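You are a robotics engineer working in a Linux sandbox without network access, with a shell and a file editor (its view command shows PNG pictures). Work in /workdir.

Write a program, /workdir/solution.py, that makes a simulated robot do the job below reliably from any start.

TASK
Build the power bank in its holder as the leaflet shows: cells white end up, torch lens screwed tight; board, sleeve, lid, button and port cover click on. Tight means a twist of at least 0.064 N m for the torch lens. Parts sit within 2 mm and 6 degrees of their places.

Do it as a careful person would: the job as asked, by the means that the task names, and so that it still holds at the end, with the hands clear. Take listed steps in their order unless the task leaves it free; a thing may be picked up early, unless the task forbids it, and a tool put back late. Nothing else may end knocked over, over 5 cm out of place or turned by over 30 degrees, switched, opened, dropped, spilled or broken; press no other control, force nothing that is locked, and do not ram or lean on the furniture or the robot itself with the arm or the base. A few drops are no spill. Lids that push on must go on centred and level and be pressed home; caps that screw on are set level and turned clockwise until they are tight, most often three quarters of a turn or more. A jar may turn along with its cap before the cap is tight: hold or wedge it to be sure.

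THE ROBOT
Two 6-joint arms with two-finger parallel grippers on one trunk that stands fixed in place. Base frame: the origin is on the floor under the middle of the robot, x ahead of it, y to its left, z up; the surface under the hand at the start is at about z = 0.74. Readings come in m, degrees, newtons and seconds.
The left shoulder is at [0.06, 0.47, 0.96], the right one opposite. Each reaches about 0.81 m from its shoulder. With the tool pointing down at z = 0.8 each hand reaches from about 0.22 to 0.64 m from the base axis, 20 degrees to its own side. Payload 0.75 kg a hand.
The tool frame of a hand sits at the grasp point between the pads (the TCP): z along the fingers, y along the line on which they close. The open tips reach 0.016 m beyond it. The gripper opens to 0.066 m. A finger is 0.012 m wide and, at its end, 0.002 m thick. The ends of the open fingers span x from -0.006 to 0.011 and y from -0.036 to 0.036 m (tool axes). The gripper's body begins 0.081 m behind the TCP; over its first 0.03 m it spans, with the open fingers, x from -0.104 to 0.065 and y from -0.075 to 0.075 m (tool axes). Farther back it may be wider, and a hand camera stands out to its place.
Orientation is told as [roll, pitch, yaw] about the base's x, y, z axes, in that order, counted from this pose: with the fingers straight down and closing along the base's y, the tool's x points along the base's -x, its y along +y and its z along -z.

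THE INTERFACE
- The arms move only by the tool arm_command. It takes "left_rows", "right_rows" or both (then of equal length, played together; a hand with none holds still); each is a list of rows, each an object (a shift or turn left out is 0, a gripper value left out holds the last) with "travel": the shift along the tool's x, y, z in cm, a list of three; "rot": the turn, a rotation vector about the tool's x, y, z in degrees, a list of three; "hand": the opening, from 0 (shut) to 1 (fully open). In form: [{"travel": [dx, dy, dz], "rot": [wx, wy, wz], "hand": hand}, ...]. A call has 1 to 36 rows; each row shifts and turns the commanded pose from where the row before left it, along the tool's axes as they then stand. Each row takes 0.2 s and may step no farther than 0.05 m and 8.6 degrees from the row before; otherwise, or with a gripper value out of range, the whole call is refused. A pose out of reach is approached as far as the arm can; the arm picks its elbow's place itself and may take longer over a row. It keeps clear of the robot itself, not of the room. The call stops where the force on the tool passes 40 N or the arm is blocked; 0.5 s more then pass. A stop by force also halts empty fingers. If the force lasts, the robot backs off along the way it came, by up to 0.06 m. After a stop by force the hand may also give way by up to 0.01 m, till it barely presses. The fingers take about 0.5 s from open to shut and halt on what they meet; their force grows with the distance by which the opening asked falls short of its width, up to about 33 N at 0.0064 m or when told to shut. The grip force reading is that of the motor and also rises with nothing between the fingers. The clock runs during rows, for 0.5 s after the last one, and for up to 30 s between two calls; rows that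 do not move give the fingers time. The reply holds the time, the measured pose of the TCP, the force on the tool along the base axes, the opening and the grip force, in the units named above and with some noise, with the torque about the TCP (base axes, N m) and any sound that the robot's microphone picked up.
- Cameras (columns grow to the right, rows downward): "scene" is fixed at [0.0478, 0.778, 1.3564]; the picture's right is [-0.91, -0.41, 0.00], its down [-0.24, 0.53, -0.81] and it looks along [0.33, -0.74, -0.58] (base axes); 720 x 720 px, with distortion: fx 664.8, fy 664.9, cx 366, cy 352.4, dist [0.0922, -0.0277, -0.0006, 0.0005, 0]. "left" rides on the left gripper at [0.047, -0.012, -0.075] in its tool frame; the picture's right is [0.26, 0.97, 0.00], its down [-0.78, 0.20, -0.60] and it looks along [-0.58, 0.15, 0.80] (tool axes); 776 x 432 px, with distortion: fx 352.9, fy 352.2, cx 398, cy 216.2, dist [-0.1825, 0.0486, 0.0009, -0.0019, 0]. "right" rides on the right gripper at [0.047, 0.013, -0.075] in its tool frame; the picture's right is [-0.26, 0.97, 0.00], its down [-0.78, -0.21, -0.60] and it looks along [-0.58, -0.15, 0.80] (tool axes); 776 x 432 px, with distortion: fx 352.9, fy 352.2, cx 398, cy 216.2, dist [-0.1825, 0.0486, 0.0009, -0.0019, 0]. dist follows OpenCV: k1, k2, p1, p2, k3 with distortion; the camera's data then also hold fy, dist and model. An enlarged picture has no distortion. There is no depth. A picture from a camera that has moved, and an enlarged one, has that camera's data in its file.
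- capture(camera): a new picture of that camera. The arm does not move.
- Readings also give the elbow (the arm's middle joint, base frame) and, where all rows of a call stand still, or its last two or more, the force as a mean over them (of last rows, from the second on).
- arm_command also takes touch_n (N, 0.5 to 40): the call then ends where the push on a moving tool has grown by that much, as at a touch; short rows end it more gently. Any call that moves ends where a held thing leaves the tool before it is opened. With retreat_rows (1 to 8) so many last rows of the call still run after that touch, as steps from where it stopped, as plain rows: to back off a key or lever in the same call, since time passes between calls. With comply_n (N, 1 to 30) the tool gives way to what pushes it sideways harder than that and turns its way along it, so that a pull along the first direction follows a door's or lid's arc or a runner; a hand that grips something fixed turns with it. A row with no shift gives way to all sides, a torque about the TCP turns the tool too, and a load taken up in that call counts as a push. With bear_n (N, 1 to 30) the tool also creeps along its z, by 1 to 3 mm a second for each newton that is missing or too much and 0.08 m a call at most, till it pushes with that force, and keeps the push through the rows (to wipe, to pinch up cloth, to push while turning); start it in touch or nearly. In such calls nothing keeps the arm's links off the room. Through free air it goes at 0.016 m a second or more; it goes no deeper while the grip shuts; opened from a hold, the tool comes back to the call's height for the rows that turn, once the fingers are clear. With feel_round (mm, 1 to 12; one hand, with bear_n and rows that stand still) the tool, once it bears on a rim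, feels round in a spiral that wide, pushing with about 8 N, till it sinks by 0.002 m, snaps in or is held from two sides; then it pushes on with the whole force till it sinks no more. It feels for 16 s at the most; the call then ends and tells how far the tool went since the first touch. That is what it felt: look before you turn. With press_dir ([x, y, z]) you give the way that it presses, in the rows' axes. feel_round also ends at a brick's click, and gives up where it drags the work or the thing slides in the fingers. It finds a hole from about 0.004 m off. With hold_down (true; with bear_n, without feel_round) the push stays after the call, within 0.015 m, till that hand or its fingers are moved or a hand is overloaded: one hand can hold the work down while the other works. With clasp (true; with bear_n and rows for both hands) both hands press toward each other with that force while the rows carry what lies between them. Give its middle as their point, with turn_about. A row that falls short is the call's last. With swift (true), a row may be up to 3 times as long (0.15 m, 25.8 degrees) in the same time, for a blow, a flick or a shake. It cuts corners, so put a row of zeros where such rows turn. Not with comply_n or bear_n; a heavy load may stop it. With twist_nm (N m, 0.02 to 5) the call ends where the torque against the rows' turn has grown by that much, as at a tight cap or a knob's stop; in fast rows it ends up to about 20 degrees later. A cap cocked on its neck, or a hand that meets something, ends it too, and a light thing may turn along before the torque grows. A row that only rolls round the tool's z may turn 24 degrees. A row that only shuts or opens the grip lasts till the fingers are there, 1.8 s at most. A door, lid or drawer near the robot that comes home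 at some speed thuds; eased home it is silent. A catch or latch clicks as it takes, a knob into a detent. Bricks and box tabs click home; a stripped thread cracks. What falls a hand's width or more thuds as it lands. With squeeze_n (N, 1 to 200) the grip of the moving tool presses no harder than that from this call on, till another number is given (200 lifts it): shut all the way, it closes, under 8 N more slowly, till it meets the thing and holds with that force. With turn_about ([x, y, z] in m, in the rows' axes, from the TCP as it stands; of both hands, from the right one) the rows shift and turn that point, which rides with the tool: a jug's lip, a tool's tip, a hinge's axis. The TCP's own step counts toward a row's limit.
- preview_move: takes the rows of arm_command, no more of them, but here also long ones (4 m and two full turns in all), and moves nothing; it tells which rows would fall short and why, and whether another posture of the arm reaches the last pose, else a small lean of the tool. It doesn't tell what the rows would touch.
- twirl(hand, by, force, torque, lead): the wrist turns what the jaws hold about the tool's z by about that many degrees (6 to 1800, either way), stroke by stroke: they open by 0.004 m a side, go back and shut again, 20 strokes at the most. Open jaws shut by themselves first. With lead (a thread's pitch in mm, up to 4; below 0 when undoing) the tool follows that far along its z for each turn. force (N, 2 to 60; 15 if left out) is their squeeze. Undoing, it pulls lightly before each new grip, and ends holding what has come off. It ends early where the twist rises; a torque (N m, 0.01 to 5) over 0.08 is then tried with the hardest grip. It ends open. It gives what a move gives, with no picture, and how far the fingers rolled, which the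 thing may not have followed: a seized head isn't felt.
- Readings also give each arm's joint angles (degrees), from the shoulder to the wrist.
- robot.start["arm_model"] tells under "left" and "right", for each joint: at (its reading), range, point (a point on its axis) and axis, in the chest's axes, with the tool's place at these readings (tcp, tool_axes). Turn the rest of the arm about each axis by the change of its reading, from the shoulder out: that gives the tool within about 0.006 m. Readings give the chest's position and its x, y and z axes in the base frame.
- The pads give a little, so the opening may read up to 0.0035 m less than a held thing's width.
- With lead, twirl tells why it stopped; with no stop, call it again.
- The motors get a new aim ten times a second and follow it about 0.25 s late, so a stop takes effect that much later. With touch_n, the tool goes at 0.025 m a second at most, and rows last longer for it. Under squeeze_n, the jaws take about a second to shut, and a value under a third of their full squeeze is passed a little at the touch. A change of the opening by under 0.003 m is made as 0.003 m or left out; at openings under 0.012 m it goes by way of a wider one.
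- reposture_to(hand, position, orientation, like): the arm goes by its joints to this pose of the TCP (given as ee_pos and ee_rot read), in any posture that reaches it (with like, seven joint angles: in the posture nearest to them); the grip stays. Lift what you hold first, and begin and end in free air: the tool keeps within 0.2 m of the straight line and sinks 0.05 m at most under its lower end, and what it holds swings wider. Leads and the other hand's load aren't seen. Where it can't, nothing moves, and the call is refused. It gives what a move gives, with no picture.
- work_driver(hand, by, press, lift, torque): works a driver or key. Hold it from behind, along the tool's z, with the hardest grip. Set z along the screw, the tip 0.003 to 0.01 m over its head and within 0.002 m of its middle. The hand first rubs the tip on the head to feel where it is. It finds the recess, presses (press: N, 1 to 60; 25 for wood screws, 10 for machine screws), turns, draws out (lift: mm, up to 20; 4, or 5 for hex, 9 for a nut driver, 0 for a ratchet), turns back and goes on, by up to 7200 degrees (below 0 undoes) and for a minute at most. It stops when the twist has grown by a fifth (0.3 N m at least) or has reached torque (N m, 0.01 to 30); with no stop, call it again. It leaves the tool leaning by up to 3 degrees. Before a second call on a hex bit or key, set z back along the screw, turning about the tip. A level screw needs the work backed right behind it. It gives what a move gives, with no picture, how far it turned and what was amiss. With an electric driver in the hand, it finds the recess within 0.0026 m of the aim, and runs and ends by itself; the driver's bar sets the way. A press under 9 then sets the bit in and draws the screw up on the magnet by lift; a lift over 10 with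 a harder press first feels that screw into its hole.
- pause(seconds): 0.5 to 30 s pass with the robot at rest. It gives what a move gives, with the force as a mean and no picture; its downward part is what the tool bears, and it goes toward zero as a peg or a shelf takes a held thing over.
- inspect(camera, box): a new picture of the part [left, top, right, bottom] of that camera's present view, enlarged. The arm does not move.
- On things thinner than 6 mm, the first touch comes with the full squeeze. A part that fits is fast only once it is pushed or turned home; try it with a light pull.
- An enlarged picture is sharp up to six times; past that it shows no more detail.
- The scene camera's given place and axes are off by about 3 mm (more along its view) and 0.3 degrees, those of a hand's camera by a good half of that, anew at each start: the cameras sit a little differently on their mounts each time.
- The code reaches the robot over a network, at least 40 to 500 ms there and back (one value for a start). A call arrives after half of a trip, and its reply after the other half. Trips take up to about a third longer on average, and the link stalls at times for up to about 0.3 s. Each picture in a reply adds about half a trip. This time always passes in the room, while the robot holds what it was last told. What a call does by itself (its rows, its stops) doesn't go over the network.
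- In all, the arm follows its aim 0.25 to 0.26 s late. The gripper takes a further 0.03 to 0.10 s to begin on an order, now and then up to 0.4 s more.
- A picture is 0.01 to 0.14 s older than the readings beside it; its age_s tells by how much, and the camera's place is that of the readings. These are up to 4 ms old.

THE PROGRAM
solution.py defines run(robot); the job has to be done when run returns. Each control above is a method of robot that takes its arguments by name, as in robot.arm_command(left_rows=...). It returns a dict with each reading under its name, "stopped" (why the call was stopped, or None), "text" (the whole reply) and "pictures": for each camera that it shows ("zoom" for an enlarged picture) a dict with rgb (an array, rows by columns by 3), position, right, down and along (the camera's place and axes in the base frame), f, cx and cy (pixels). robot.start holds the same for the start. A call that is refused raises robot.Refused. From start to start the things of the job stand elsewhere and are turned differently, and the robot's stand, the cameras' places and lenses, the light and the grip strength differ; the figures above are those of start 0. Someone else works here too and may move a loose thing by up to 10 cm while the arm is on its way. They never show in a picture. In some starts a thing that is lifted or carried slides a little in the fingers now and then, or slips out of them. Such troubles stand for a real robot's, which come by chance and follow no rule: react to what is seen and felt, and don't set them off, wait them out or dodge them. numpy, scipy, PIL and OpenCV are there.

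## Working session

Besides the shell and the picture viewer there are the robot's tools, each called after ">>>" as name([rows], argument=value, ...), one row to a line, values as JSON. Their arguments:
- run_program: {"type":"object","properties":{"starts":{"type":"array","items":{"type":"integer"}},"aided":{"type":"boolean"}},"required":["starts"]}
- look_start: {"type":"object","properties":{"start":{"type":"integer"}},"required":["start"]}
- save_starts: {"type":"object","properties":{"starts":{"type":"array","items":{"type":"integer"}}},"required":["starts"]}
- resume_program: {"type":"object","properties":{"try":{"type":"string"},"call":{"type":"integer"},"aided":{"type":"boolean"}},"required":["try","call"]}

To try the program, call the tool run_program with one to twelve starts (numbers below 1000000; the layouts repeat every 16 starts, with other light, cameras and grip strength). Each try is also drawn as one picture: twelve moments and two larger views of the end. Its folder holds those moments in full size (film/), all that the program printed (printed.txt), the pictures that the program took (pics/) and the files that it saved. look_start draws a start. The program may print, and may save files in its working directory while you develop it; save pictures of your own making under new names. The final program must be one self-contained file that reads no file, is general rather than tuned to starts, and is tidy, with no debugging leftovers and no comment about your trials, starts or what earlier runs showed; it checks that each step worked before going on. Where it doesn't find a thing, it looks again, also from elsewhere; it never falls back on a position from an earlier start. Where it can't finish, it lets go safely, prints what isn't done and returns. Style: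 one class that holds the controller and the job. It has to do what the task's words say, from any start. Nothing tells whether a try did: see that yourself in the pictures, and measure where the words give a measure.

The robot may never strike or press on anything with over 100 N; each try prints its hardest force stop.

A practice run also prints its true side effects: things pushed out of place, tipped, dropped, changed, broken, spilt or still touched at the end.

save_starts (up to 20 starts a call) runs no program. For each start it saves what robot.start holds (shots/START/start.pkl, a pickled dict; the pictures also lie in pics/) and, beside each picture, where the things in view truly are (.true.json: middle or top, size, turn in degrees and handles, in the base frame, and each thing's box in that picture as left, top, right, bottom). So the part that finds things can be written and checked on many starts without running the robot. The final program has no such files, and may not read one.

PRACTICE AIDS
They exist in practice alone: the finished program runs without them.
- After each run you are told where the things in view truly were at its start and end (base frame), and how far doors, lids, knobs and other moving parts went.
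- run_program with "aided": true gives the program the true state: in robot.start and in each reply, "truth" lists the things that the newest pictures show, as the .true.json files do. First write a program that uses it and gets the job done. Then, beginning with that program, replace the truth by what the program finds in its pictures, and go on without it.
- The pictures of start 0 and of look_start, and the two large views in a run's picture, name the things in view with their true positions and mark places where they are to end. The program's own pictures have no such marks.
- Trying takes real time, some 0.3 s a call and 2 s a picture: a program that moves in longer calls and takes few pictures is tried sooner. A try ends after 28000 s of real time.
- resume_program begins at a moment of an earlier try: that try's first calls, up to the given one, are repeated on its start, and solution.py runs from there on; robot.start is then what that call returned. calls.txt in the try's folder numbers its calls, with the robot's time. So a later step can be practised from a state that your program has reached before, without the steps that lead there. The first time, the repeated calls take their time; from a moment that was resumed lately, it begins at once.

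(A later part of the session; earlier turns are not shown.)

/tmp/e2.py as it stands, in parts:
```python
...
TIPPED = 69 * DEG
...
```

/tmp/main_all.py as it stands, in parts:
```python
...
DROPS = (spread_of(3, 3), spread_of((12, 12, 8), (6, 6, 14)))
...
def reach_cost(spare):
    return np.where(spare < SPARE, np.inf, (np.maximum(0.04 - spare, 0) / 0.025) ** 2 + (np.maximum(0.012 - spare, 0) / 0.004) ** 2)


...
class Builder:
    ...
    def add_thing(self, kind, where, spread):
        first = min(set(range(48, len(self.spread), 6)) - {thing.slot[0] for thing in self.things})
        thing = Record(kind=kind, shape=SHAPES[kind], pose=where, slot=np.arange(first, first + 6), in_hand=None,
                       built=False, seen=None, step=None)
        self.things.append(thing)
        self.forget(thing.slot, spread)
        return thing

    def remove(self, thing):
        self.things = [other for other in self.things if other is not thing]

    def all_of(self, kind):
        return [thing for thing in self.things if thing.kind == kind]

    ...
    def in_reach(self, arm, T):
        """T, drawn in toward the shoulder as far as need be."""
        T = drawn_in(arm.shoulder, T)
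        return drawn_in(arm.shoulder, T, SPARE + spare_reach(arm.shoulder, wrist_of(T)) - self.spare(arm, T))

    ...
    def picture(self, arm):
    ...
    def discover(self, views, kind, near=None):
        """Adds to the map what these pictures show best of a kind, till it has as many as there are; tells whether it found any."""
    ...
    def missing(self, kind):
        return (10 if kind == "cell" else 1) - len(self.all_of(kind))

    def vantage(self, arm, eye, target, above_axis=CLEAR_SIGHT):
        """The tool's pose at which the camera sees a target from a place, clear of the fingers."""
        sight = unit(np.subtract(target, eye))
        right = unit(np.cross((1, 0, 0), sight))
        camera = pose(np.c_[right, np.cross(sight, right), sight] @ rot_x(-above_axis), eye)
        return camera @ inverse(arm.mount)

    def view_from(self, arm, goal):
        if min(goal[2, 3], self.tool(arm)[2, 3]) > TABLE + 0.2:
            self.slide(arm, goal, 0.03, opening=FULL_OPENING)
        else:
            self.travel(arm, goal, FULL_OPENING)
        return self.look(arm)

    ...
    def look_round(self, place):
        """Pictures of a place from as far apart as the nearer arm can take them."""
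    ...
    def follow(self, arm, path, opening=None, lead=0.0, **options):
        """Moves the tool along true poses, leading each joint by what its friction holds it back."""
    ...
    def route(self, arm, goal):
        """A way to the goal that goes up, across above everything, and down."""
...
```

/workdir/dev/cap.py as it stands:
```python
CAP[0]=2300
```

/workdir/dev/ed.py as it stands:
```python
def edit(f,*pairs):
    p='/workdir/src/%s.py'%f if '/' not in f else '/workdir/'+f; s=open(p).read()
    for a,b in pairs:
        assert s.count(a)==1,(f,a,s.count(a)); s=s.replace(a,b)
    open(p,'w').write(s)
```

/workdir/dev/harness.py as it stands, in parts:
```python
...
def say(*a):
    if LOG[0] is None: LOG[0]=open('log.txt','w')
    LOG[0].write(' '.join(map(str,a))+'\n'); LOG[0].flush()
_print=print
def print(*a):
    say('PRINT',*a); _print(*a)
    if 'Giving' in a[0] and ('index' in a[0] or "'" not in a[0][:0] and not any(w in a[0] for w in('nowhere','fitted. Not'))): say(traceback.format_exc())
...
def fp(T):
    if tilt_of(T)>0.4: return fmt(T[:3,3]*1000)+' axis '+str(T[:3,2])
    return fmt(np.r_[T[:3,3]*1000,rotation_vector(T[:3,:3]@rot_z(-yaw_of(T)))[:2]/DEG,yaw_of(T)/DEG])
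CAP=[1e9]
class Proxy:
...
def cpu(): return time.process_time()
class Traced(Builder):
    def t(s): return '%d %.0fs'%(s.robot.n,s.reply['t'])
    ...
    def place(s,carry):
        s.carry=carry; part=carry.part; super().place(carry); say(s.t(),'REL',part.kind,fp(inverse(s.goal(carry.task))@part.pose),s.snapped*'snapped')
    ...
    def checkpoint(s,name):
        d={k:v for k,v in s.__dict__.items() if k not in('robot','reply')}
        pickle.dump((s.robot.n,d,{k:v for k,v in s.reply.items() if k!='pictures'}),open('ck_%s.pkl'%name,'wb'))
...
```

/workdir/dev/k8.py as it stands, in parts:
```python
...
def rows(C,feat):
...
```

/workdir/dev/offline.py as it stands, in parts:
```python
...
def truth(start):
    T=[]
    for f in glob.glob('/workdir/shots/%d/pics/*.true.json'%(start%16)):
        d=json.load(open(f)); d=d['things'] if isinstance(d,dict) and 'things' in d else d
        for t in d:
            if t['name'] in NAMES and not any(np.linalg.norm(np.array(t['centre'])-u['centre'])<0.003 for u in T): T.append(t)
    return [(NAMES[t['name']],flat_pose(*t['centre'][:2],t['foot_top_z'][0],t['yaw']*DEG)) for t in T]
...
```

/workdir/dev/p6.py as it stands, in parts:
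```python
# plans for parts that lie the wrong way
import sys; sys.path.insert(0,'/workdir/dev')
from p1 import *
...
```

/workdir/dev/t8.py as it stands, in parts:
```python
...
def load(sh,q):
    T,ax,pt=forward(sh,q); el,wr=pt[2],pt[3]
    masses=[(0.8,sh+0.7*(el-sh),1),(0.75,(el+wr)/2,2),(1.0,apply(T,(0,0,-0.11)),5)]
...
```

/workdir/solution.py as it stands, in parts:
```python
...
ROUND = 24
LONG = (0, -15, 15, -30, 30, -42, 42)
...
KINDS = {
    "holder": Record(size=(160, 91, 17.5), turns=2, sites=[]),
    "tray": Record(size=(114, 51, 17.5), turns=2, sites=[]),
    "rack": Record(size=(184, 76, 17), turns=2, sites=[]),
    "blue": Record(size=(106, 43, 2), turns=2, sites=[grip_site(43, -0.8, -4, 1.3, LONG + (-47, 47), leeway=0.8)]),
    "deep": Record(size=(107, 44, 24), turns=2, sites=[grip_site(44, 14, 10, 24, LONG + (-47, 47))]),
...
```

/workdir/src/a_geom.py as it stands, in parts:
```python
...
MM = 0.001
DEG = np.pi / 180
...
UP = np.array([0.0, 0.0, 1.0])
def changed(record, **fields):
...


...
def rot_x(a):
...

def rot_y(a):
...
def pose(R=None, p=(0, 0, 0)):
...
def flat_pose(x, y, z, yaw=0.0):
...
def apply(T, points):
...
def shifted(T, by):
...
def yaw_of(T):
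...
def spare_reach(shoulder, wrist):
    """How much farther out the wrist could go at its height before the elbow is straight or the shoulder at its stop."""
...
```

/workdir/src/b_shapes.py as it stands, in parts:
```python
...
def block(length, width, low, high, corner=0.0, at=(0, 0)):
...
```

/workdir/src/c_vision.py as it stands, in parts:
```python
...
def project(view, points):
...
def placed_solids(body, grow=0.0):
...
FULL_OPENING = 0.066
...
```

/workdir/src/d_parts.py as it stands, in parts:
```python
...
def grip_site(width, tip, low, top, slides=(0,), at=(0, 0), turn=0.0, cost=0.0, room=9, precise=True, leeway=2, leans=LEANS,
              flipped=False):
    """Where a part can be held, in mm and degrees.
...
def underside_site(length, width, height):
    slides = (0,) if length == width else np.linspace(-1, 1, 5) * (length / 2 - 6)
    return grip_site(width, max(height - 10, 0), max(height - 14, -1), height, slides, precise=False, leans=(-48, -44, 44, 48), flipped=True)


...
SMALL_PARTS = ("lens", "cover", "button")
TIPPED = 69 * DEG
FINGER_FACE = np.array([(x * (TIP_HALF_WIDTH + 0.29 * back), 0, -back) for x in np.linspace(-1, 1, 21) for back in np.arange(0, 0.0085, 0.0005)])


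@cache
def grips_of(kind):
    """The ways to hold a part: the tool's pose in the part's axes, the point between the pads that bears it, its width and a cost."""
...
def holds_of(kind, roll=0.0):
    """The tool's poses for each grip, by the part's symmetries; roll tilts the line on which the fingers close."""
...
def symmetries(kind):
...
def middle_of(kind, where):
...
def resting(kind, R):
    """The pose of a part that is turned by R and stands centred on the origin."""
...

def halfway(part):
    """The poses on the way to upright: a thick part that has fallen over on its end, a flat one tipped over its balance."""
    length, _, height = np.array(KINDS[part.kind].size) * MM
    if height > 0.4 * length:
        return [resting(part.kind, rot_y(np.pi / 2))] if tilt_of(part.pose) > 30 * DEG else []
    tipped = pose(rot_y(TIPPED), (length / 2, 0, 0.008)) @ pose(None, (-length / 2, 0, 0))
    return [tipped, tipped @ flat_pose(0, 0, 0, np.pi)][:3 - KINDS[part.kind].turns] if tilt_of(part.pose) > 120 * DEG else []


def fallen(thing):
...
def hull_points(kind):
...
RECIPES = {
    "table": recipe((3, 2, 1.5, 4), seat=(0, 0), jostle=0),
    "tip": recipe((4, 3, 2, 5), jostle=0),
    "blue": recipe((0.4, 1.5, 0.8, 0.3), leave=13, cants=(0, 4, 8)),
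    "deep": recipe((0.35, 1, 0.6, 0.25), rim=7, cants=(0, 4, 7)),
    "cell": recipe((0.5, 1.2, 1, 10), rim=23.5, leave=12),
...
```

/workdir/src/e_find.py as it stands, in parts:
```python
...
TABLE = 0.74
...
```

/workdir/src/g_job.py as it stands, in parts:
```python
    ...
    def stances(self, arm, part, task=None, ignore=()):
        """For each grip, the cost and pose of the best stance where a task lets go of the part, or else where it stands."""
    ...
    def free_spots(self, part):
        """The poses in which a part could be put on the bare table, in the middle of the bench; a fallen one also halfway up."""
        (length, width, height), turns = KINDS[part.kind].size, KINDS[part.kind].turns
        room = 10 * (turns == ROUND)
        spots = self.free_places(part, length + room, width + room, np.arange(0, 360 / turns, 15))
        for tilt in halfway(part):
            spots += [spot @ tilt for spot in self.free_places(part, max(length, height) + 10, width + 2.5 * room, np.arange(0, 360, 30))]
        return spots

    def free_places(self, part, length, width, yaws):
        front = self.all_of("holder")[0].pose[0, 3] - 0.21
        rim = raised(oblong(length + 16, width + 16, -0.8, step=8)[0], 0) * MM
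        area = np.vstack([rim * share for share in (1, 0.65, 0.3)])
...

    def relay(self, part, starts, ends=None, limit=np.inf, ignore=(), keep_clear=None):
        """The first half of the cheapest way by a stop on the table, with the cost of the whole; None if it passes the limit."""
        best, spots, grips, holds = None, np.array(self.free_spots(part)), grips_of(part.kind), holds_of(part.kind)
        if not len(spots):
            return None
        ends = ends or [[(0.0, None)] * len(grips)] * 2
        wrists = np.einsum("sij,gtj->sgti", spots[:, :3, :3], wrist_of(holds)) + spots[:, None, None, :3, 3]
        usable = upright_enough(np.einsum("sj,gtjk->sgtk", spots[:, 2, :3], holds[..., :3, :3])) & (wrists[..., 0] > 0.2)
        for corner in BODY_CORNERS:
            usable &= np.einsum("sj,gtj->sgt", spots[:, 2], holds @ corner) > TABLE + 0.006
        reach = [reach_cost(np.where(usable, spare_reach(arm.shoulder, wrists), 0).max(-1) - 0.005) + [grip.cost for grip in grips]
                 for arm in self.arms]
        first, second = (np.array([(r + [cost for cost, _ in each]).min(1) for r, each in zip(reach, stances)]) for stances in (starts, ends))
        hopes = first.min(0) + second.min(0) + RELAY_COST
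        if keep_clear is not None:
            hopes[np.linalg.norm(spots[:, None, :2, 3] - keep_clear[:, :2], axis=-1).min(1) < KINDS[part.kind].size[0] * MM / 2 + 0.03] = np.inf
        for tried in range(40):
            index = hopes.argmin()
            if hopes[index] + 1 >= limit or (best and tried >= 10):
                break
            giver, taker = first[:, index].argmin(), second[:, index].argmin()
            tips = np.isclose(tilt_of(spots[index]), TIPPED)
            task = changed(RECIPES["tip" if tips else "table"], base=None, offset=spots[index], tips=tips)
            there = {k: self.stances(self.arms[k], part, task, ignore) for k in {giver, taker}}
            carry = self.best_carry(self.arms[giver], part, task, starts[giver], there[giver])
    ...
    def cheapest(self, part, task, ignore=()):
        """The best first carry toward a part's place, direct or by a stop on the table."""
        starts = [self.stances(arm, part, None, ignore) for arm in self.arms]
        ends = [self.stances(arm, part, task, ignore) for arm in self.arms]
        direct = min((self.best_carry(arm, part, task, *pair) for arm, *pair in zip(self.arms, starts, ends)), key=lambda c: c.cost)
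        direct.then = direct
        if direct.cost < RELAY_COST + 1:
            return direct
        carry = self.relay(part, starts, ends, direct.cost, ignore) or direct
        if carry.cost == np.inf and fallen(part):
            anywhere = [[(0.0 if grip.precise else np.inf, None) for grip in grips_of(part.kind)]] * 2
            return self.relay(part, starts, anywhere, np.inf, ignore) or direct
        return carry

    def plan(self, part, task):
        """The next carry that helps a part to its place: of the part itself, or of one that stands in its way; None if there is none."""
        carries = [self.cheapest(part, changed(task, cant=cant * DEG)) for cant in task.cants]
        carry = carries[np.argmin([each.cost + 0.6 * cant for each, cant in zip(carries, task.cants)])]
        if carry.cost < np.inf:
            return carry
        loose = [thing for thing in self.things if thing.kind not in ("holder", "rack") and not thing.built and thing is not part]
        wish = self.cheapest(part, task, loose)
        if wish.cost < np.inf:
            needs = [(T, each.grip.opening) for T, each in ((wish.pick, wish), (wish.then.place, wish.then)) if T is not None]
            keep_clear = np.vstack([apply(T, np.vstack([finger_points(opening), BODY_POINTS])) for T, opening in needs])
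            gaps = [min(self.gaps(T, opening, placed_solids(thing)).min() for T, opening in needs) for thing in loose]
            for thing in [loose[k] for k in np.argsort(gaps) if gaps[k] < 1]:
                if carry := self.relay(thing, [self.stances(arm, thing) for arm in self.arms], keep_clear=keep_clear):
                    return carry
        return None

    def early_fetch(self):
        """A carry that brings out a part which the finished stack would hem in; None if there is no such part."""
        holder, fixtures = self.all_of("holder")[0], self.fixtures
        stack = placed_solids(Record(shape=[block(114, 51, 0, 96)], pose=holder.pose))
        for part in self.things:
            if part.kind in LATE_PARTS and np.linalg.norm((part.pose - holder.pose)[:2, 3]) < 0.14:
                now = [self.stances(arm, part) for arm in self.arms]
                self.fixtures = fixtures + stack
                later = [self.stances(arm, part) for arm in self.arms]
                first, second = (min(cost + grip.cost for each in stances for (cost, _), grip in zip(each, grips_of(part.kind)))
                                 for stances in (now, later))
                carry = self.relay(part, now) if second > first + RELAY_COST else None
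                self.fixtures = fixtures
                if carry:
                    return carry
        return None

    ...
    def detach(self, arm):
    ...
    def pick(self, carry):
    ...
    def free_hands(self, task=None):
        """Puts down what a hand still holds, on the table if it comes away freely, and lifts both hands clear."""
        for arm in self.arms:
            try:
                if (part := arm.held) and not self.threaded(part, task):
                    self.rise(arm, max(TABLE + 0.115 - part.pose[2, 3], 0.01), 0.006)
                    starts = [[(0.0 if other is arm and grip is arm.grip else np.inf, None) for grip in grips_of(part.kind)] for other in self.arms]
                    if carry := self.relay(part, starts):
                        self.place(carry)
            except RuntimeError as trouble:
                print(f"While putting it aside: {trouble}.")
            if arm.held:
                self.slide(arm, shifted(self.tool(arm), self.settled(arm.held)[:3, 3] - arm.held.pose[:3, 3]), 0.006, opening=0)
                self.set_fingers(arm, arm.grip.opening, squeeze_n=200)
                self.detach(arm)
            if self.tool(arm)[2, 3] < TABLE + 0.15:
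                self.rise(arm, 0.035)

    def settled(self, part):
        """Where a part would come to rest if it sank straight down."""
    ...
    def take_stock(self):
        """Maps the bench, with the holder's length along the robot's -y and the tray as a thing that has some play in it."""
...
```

```bash
cd /workdir; cat > /tmp/e4.py <<'E'
import sys; sys.path.insert(0,'/workdir/dev')
from ed import edit
edit('d_parts',
('''precise=False, leans=(-48, -44, 44, 48), flipped=True)''','''precise=False, flipped=True)'''),
('''def halfway(part):''','''def rests_of(kind):
    """The ways in which a part may lie on the table, upright first."""
    return [resting(kind, R) for R in [np.eye(3), rot_x(np.pi)] + SIDE_RESTS.get(kind, [])]


def halfway(part):'''),
('''TIPPED = 69 * DEG
''','''TIPPED = 69 * DEG
SIDE_RESTS = {"sleeve": [rot_x(np.pi / 2), rot_y(np.pi / 2)], "lens": [rot_y(np.pi / 2)], "button": [rot_y(np.pi / 2)],
              "cover": [rot_x(TIPPED), rot_y(TIPPED)]}
'''))
edit('g_job',
('''    def relay(self, part, starts, ends=None, limit=np.inf, ignore=(), keep_clear=None):
        """The first half of the cheapest way by a stop on the table, with the cost of the whole; None if it passes the limit."""
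        best, spots, grips, holds = None, np.array(self.free_spots(part)), grips_of(part.kind), holds_of(part.kind)
        if not len(spots):
            return None
        ends = ends or [[(0.0, None)] * len(grips)] * 2
        wrists =''','''    def reach_costs(self, kind, spots):
        """For each arm, spot and grip, about what it costs to hold a part there."""
        holds, spots = holds_of(kind), np.reshape(spots, (-1, 4, 4))
        wrists ='''),
('''        reach = [reach_cost(np.where(usable, spare_reach(arm.shoulder, wrists), 0).max(-1) - 0.005) + [grip.cost for grip in grips]
                 for arm in self.arms]
''','''        return [reach_cost(np.where(usable, spare_reach(arm.shoulder, wrists), 0).max(-1) - 0.005) + [grip.cost for grip in grips_of(kind)]
                for arm in self.arms]

    def relay(self, part, starts, spots, ends=None, limit=np.inf, ignore=()):
        """The first half of the cheapest way by one of these spots, with the cost of the whole; None if it passes the limit."""
        if not spots:
            return None
        best, reach, spots = None, self.reach_costs(part.kind, spots), np.array(spots)
        ends = ends or [[(0.0, None)] * len(starts[0])] * 2
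'''),
('''        if keep_clear is not None:
            hopes[np.linalg.norm(spots[:, None, :2, 3] - keep_clear[:, :2], axis=-1).min(1) < KINDS[part.kind].size[0] * MM / 2 + 0.03] = np.inf
''',''),
('''        carry = self.relay(part, starts, ends, direct.cost, ignore) or direct
        if carry.cost == np.inf and fallen(part):
            anywhere = [[(0.0 if grip.precise else np.inf, None) for grip in grips_of(part.kind)]] * 2
            return self.relay(part, starts, anywhere, np.inf, ignore) or direct
        return carry
''','''        spots = self.free_spots(part)
        carry = self.relay(part, starts, spots, ends, direct.cost, ignore) or direct
        if carry.cost == np.inf and fallen(part):
            return self.righting(part, starts, spots, ignore) or direct
        return carry

    def righting(self, part, starts, spots, ignore):
        """A carry that brings a fallen part nearer to upright, or else turns it round as it lies so that this can be done."""
        anywhere = [[(0.0 if grip.precise else np.inf, None) for grip in grips_of(part.kind)]] * 2
        if carry := self.relay(part, starts, spots, anywhere, np.inf, ignore):
            return carry
        onward = [[(cost, None) for cost in costs.min(0, initial=np.inf)] for costs in self.reach_costs(part.kind, spots)]
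        rest = max(rests_of(part.kind), key=lambda T: max((T @ turn)[2, :3] @ part.pose[2, :3] for turn in symmetries(part.kind)))
        return self.relay(part, starts, self.turned_spots(part, rest), onward, np.inf, ignore)
'''),
('''        room = 10 * (turns == ROUND)
        spots = self.free_places(part, length + room, width + room, np.arange(0, 360 / turns, 15))
        for tilt in halfway(part):
            spots += [spot @ tilt for spot in self.free_places(part, max(length, height) + 10, width + 2.5 * room, np.arange(0, 360, 30))]
        return spots
''','''        room = 10 * (turns == ROUND)
        spots = self.free_places(part, length + room, width + room, np.arange(0, 360 / turns, 15))
        return spots + [spot for tilt in halfway(part) for spot in self.turned_spots(part, tilt)]

    def turned_spots(self, part, tilt):
        length, width, _ = np.ptp(apply(tilt, hull_points(part.kind)), axis=0) / MM
        length = max(length, KINDS[part.kind].size[0])
        return [spot @ tilt for spot in self.free_places(part, length + 10, max(width, 40), np.arange(0, 360, 30))]
'''),
('''        (length, width, height), turns''','''        (length, width, _), turns'''),
('''                if carry := self.relay(thing, [self.stances(arm, thing) for arm in self.arms], keep_clear=keep_clear):
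''','''                spots = [spot for spot in self.free_spots(thing)
                         if np.linalg.norm(spot[:2, 3] - keep_clear[:, :2], axis=1).min() > KINDS[thing.kind].size[0] * MM / 2 + 0.03]
                if carry := self.relay(thing, [self.stances(arm, thing) for arm in self.arms], spots):
'''),
('''carry = self.relay(part, now) if second''','''carry = self.relay(part, now, self.free_spots(part)) if second'''),
('''                    if carry := self.relay(part, starts):''','''                    if carry := self.relay(part, starts, self.free_spots(part)):'''),
)
E
python3 /tmp/e4.py; (python3 dev/p6.py 0 > /tmp/p6a.txt 2>&1 &) ; python3 dev/p6.py 5; cat /tmp/p6a.txt
```

```text
5 blue flip [468.0 300.0] L132/16*>69 L0/1>0 cpu 10
5 deep flip [468.0 -280.0] R132/18*>69 L0/0>0 cpu 11
5 shallow flip [508.0 -280.0] R132/15*>69 L40/5>0 cpu 3
5 red flip [548.0 -300.0] R132/19*>69 L0/0>0 cpu 3
5 board flip [388.0 -320.0] R132/36*>69 R24/10>0 L8/1>0 cpu 9
5 sleeve flip [408.0 240.0] L156/10*>90 L24/2>0 cpu 4
5 sleeve sidex [557.0 -231.0] NONE cpu 8
5 lid flip [528.0 400.0] L132/22*>69 L8/1>0 cpu 5
5 lens flip [408.0 400.0] L140/15*>90 L48/4>0 cpu 3
5 lens sidex [428.0 334.0] L40/3>0 cpu 1
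5 cover flip [528.0 280.0] NONE cpu 8
5 cover edgex [451.7 380.0] L48/13>0 cpu 2
5 cover edgey [430.6 297.4] L48/4>0 cpu 1
5 button flip [528.0 -240.0] R140/18*>90 L48/5>0 cpu 3
5 button sidex [428.0 284.5] L132/18*>90 L48/6>0 cpu 3
0 blue flip [428.0 360.0] L132/16*>69 L0/1>0 cpu 10
0 deep flip [408.0 340.0] L132/12*>69 L0/0>0 cpu 9
0 shallow flip [468.0 260.0] L180/19*>180 L132/15*>69 L0/0>0 cpu 7
0 red flip [508.0 240.0] L180/26*>180 L132/18*>69 L0/0>0 cpu 6
0 board flip [348.0 300.0] L172/25*>180 L132/18*>69 L0/1>0 cpu 13
0 sleeve flip [388.0 340.0] L156/11*>90 L24/2>0 cpu 4
0 sleeve sidex [477.4 -180.4] R32/16*>0 L0/0>0 cpu 4
0 lid flip [488.0 400.0] L180/14*>180 L132/13*>69 L0/0>0 cpu 9
0 lens flip [388.0 320.0] L140/15*>90 L48/4>0 cpu 3
0 lens sidex [385.0 405.2] L40/4>0 cpu 1
0 cover flip [488.0 320.0] NONE cpu 8
0 cover edgex [425.4 297.4] L24/2>0 cpu 1
```

```bash
cd /workdir; cat > /tmp/e5.py <<'E'
import sys; sys.path.insert(0,'/workdir/dev')
from ed import edit
edit('d_parts',
('''precise=False, flipped=True)''','''precise=False, leans=range(-46, 47, 23), flipped=True)'''),
('''(length / 2, 0, 0.008)''','''(length / 2, 0, 0.012)'''),
('''        grip_site(51.3, 70, 61, 82, LONG), grip_site(1.6, 70, 61, 82, (0, -10, 10), (56.2, 0), 90, 6, 14, False)]),''',
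'''        grip_site(51.3, 70, 61, 82, LONG),
        *[grip_site(1.6, 70, 61, 82, (0, -10, 10), (56.2, 0), 90, 6, 14, False, flipped=flipped) for flipped in (False, True)]]),'''))
E
python3 /tmp/e5.py; sed -i 's/for kind,base,at in \[x for x in STEPS if x\[0\]!=.cell.\]:/for kind,base,at in [x for x in STEPS if x[0] in os.environ.get("K","blue deep shallow red board sleeve lid lens cover button")]:/' dev/p6.py; (K="cover sleeve lens button" python3 dev/p6.py 0 2 > /tmp/p6a.txt 2>&1 &) ; K="cover sleeve lens button" python3 dev/p6.py 5 7; sleep 5; cat /tmp/p6a.txt
```

```text
5 sleeve flip [468.0 300.0] L134/12*>90 L24/2>0 cpu 4
5 sleeve sidex [488.5 395.5] L32/16*>0 L8/0>0 cpu 4
5 lens flip [508.0 340.0] L134/18*>90 L40/4>0 cpu 3
5 lens sidex [542.2 -298.4] R134/16*>90 L40/4>0 cpu 3
5 cover flip [388.0 -320.0] R180/16*>180 R134/18*>69 R16/9>0 L0/0>0 cpu 7
5 cover edgex [409.0 -303.6] R24/10>0 L0/0>0 cpu 2
5 cover edgey [529.9 -256.8] R32/10>0 L0/0>0 cpu 2
5 button flip [548.0 -320.0] R134/18*>90 L48/5>0 cpu 3
5 button sidex [426.8 264.3] L8/7dee>0 L48/9>0 cpu 8
7 sleeve flip [504.0 400.0] L134/18*>90 L48/6>0 cpu 3
7 sleeve sidex [614.6 259.6] L48/35*>0 L48/6>0 cpu 4
7 lens flip [524.0 320.0] L134/17*>90 L40/4>0 cpu 2
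7 lens sidex [499.8 255.8] L48/5>0 cpu 1
7 cover flip [584.0 400.0] L180/16*>180 L134/15*>69 L40/5>0 cpu 5
7 cover edgex [507.6 221.0] L48/5>0 cpu 1
7 cover edgey [525.9 296.8] L32/15>0 L40/6>0 cpu 2
7 button flip [564.0 280.0] L134/18*>90 L48/5>0 cpu 2
7 button sidex [544.0 335.5] L48/5>0 cpu 1
0 sleeve flip [448.0 -280.0] R134/13*>90 L40/3>0 cpu 4
0 sleeve sidex [408.4 -209.4] R48/18*>0 L0/0>0 cpu 4
0 lens flip [468.0 320.0] L134/17*>90 L40/4>0 cpu 3
0 lens sidex [493.8 398.4] NONE cpu 7
0 cover flip [348.0 300.0] L134/18*>69 L0/0>0 cpu 3
0 cover edgex [387.0 -216.4] R48/16>0 L0/1>0 cpu 2
0 cover edgey [484.3 280.0] L40/4>0 cpu 1
0 button flip [488.0 400.0] L134/19*>90 L48/5>0 cpu 3
0 button sidex [412.3 -318.8] R8/7sle>0 R134/22*>90 R134/21*>90 L48/7>0 cpu 13
2 sleeve flip [368.0 260.0] L134/13*>90 L24/2>0 cpu 3
2 sleeve sidex [487.6 310.6] L48/26*>0 L0/0>0 cpu 3
2 lens flip [368.0 340.0] L134/22*>90 L48/7>0 cpu 3
2 lens sidex [342.2 278.4] L40/4>0 cpu 1
2 cover flip [448.0 240.0] L180/16*>180 L134/18*>69 L8/0>0 cpu 6
2 cover edgex [351.7 280.0] L48/4>0 cpu 1
2 cover edgey [390.6 242.6] L24/2>0 cpu 1
```

```bash
cd /workdir; cat > /tmp/e6.py <<'E'
import sys; sys.path.insert(0,'/workdir/dev')
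from ed import edit
edit('d_parts',
('''sites=[grip_site(27, 5, 3.5, 12, leeway=1.2)]),''','''sites=[
        grip_site(27, 5, 3.5, 12, leeway=1.2), grip_site(27, 6, 0, 12, cost=-8, precise=False, leans=SIDEWAYS)]),'''),
('''sites=[grip_site(12.8, 5, 4.2, 9, room=7, leeway=0.8)]),''','''sites=[
        grip_site(12.8, 5, 4.2, 9, room=7, leeway=0.8), grip_site(12.8, 4.5, -1, 9, cost=-8, precise=False, leans=SIDEWAYS)]),'''),
('''leans=(-120, -105, -90, -75, 75, 90, 105, 120))''','''leans=SIDEWAYS)'''),
('''END_ON = range(16, 41, 8)
''','''END_ON = range(16, 41, 8)
SIDEWAYS = (-120, -105, -90, -75, 75, 90, 105, 120)
'''))
E
python3 /tmp/e6.py
cat > dev/drop.py <<'E'
NAMES={'blue':'blue contact','deep':'deep cell','shallow':'shallow cell','red':'red ','board':'board','sleeve':'sleeve','lid':'bank lid','lens':'torch lens','cover':'port cover','button':'power button'}
class Exp(Traced):
    inject=None; truth={}
    def call(s,control,**kw):
        if s.inject and control=='arm_command':
            k=[x for x in kw if x.endswith('_rows')][0]; rows=kw[k]; i=min(s.inject[0],len(rows)-1); rows[i]['hand']=s.inject[1]; s.inject=None
        return super().call(control,**kw)
    def listen(s,reply):
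        super().listen(reply); t=reply.get('truth')
        if t:
            for x in (t['things'] if isinstance(t,dict) else t): s.truth[x['name']]=x
    def true(s,kind):
        x=[v for k,v in s.truth.items() if NAMES[kind] in k and 'leaflet' not in k]
        return x[0] if x else None
    def record(s,kind,tag,guess):
        s.truth={}; s.checkpoint('round%d'%s.robot.n); n0=s.robot.n; views=s.look_round(middle_of(kind,guess)); x=s.true(kind)
        say(s.t(),'TRUE',tag,kind,n0,x and (x['centre'],x['yaw'],x['tilt'],x['foot_top_z']),'guess',fp(guess))
        if x and x['tilt']>10 and kind in SMALL_PARTS+('blue',):
            arm=views[-1].arm; c=np.array(x['centre']); s.view_from(arm,s.in_reach(arm,s.vantage(arm,c+(-0.02,0,0.14),c,12*DEG)))
            v=s.picture(arm); p=project(v,c); r=45 if kind!='blue' else 150
            s.robot.inspect(camera=arm.name,box=[int(max(p[0]-r,0)),int(max(p[1]-r,0)),int(min(p[0]+r,775)),int(min(p[1]+r,431))])
        return views,x
    def mark(s,kind,x):
        if x: s.fixtures=s.fixtures+placed_solids(Record(shape=[block(KINDS[kind].size[0]+10,KINDS[kind].size[0]+10,0,(x['foot_top_z'][1]-TABLE)/MM,KINDS[kind].size[0]/2)],pose=flat_pose(*x['centre'][:2],TABLE)))
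    def natural(s,kind,rng):
        part=s.all_of(kind)[0]; s.watched=[part]
        spots=[T for T in s.free_spots(part) if np.linalg.norm((T-part.pose)[:2,3])>0.07]
        carry=s.relay(part,[s.stances(a,part) for a in s.arms],spots)
        if not carry: return False
        s.pick(carry); arm=carry.arm; goal=s.in_reach(arm,shifted(carry.place,0.1*UP)); path=s.route(arm,goal)
        s.inject=(int(len(path)*rng.uniform(0.45,0.8)),min(1,(carry.grip.opening+0.004)/FULL_OPENING)); k=s.inject[0]
        guess=s.settled(changed(part,pose=path[min(k+1,len(path)-1)]@part.in_hand)) if False else path[min(k,len(path)-1)]@part.in_hand
        s.detach(arm); s.remove(part); s.follow(arm,path)
        guess=flat_pose(*guess[:2,3],TABLE,yaw_of(guess)); views,x=s.record(kind,'natural',guess)
        if x and x['tilt']<10 and s.discover(views,kind,guess): return True
        s.mark(kind,x); return False
    def forced(s,kind,tilts,tips):
        part=s.all_of(kind)[0]; s.watched=[part]
        carry=s.relay(part,[s.stances(a,part) for a in s.arms],[T for t in tilts for T in s.turned_spots(part,t)])
        if not carry: say('NO FORCED',kind); return False
        say(s.t(),'PLAN forced',kind,carry.arm.name,np.arccos(-carry.grip.pose[2,2])/DEG,fp(carry.task.offset))
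        if tips: carry.task=changed(RECIPES['tip'],base=None,offset=carry.task.offset)
        s.pick(carry)
        try: s.place(carry)
        except RuntimeError as e: say('  ',e); s.free_hands()
        s.remove(part); guess=carry.task.offset
        views,x=s.record(kind,'forced',flat_pose(*middle_of(kind,guess)[:2],TABLE,yaw_of(guess)))
        if not tips: s.add_thing(kind,guess,DROPS[0]); return True
        s.mark(kind,x)
    def build(s):
        s.take_stock(); seed=int(abs(s.robot.start['left_ee_pos'][0])*1e4); rng=np.random.default_rng(seed)
        big=[['sleeve','lid','deep'],['shallow','red','board','blue']][int(s.all_of('holder')[0].pose[0,3]>0.48)]
        for kind in ['cover','lens','button']+big:
            try:
                if s.missing(kind): continue
                if all(s.natural(kind,rng) for _ in range(2 if kind in SMALL_PARTS+('sleeve',) else 1)):
                    L,W,H=np.array(KINDS[kind].size)*MM
                    if kind=='sleeve': s.forced(kind,[resting(kind,rot_x(np.pi/2))],False)
                    elif H>0.4*L: s.forced(kind,[resting(kind,rot_y(np.pi/2))],False) and s.forced(kind,[resting(kind,rot_x(np.pi))],False)
                    else: s.forced(kind,[pose(rot_y(TIPPED),(L/2,0,0.012))@pose(None,(-L/2,0,0))@resting(kind,rot_x(np.pi))],True)
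            except (RuntimeError,LookupError,s.robot.Refused) as e: say('TROUBLE',kind,e); s.free_hands()
def run(robot):
    s=Exp(Proxy(robot))
    try: s.build()
    except Exception: say(traceback.format_exc()); _print('FAILED at',s.t())
    say(s.t(),'END cpu %.0f'%cpu())
CAP[0]=1300
E
cat mk.sh; ./mk.sh dev/harness.py dev/cap.py; python3 dev/dry.py 0 | tail -4; python3 - <<'E'
import json,glob
for s in range(16):
    d=json.load(open('/workdir/shots/%d/pics/000_scene.true.json'%s))
    if s==0: print(sorted({t['name'] for t in d['things']}))
    print(s,[t['centre'] for t in d['things'] if t['name'].startswith('red')])
E
```

```text
#!/bin/bash
# usage: mk.sh dev/files...
cd /workdir; cat src/a_geom.py src/b_shapes.py src/c_vision.py src/d_parts.py $(ls src/e_*.py 2>/dev/null) src/f_main.py src/g_job.py "$@" > solution.py; python3 -m py_compile solution.py
left err [0.0 0.0 0.0 0.0 0.0 0.0] [0.0 0.0 0.0 0.0 0.0 0.0] [0.0 0.0 0.0 0.0 0.0 0.0] [0.0 0.0 0.0 0.0 0.0 0.0]
right err [0.0 0.0 0.0 0.0 0.0 0.0] [0.0 0.0 0.0 0.0 0.0 0.0] [0.0 0.0 0.0 0.0 0.0 0.0] [0.0 0.0 0.0 0.0 0.0 0.0]
626 829s END cpu 25

['blue contact plate', 'charger board', 'deep cell frame', 'power bank sleeve', 'red contact plate', 'round cell', 'shallow cell frame']
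0 [[0.428, -0.056, 0.756]]
1 [[0.489, -0.066, 0.756]]
2 [[0.388, -0.075, 0.756]]
3 [[0.422, -0.116, 0.756]]
4 [[0.465, -0.159, 0.756]]
5 [[0.468, -0.03, 0.756]]
6 [[0.445, -0.07, 0.756]]
7 [[0.544, -0.14, 0.756]]
8 [[0.428, -0.207, 0.756]]
9 [[0.438, -0.075, 0.756]]
10 [[0.543, -0.046, 0.756]]
11 [[0.538, -0.025, 0.756]]
12 [[0.438, -0.075, 0.756]]
13 [[0.366, -0.005, 0.756]]
14 [[0.368, -0.104, 0.756]]
15 [[0.487, -0.131, 0.756]]
```

```bash
cd /workdir; ls; wc -l src/*.py; cat mk.sh; ls dev; ls runs | tail -30
```

```text
__pycache__
dev
mk.sh
old
pics
runs
shots
solution.py
src
start0
   208 src/a_geom.py
   160 src/b_shapes.py
   286 src/c_vision.py
   194 src/d_parts.py
   150 src/e_find.py
   613 src/f_main.py
   676 src/g_job.py
  2287 total
#!/bin/bash
# usage: mk.sh dev/files...
cd /workdir; cat src/a_geom.py src/b_shapes.py src/c_vision.py src/d_parts.py $(ls src/e_*.py 2>/dev/null) src/f_main.py src/g_job.py "$@" > solution.py; python3 -m py_compile solution.py
ba.py
bot.py
cap.py
core.py
dims.py
drop.py
dry.py
e2.py
e3.py
e4.py
e5.py
e6.py
e7.py
e8.py
e9.py
ed.py
f1.py
g.sh
h1.py
harness.py
k1.py
k10.py
k11.py
k12.py
k13.py
k14.py
k15.py
k16.py
k17.py
k18.py
k19.py
k2.py
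k20.py
k21.py
k22.py
k23.py
k24.py
k25.py
k26.py
k27.py
k28.py
k29.py
k3.py
k30.py
k31.py
k32.py
k4.py
k5.py
k6.py
k7.py
k8.py
k9.py
kin.py
late.py
lg.sh
lib.py
mont.py
offline.py
ortho.py
p1.py
p2.py
p3.py
p4.py
p5.py
p6.py
plot.py
probe.py
q1.py
q2.py
rect.py
replay.py
rp
s1.py
seed1.py
shapes2.py
shapes_dev.py
show.py
t1.py
t2.py
t3.py
t4.py
t5.py
t6.py
t7.py
t8.py
v
v1.py
v10.py
v11.py
v12.py
v13.py
v2.py
v3.py
v4.py
v5.py
v6.py
v7.py
v8.py
v9.py
x1.py
x2.py
x3.py
x4.py
y1.py
z1.py
030_start70
030_start71
030_start72
030_start73
030_start74
030_start75
031_start80
031_start81
031_start82
031_start83
031_start84
031_start85
031_start86
031_start87
031_start88
031_start89
031_start90
031_start91
032_start100
032_start101
032_start102
032_start103
032_start104
032_start105
032_start106
032_start107
032_start96
032_start97
032_start98
032_start99
```

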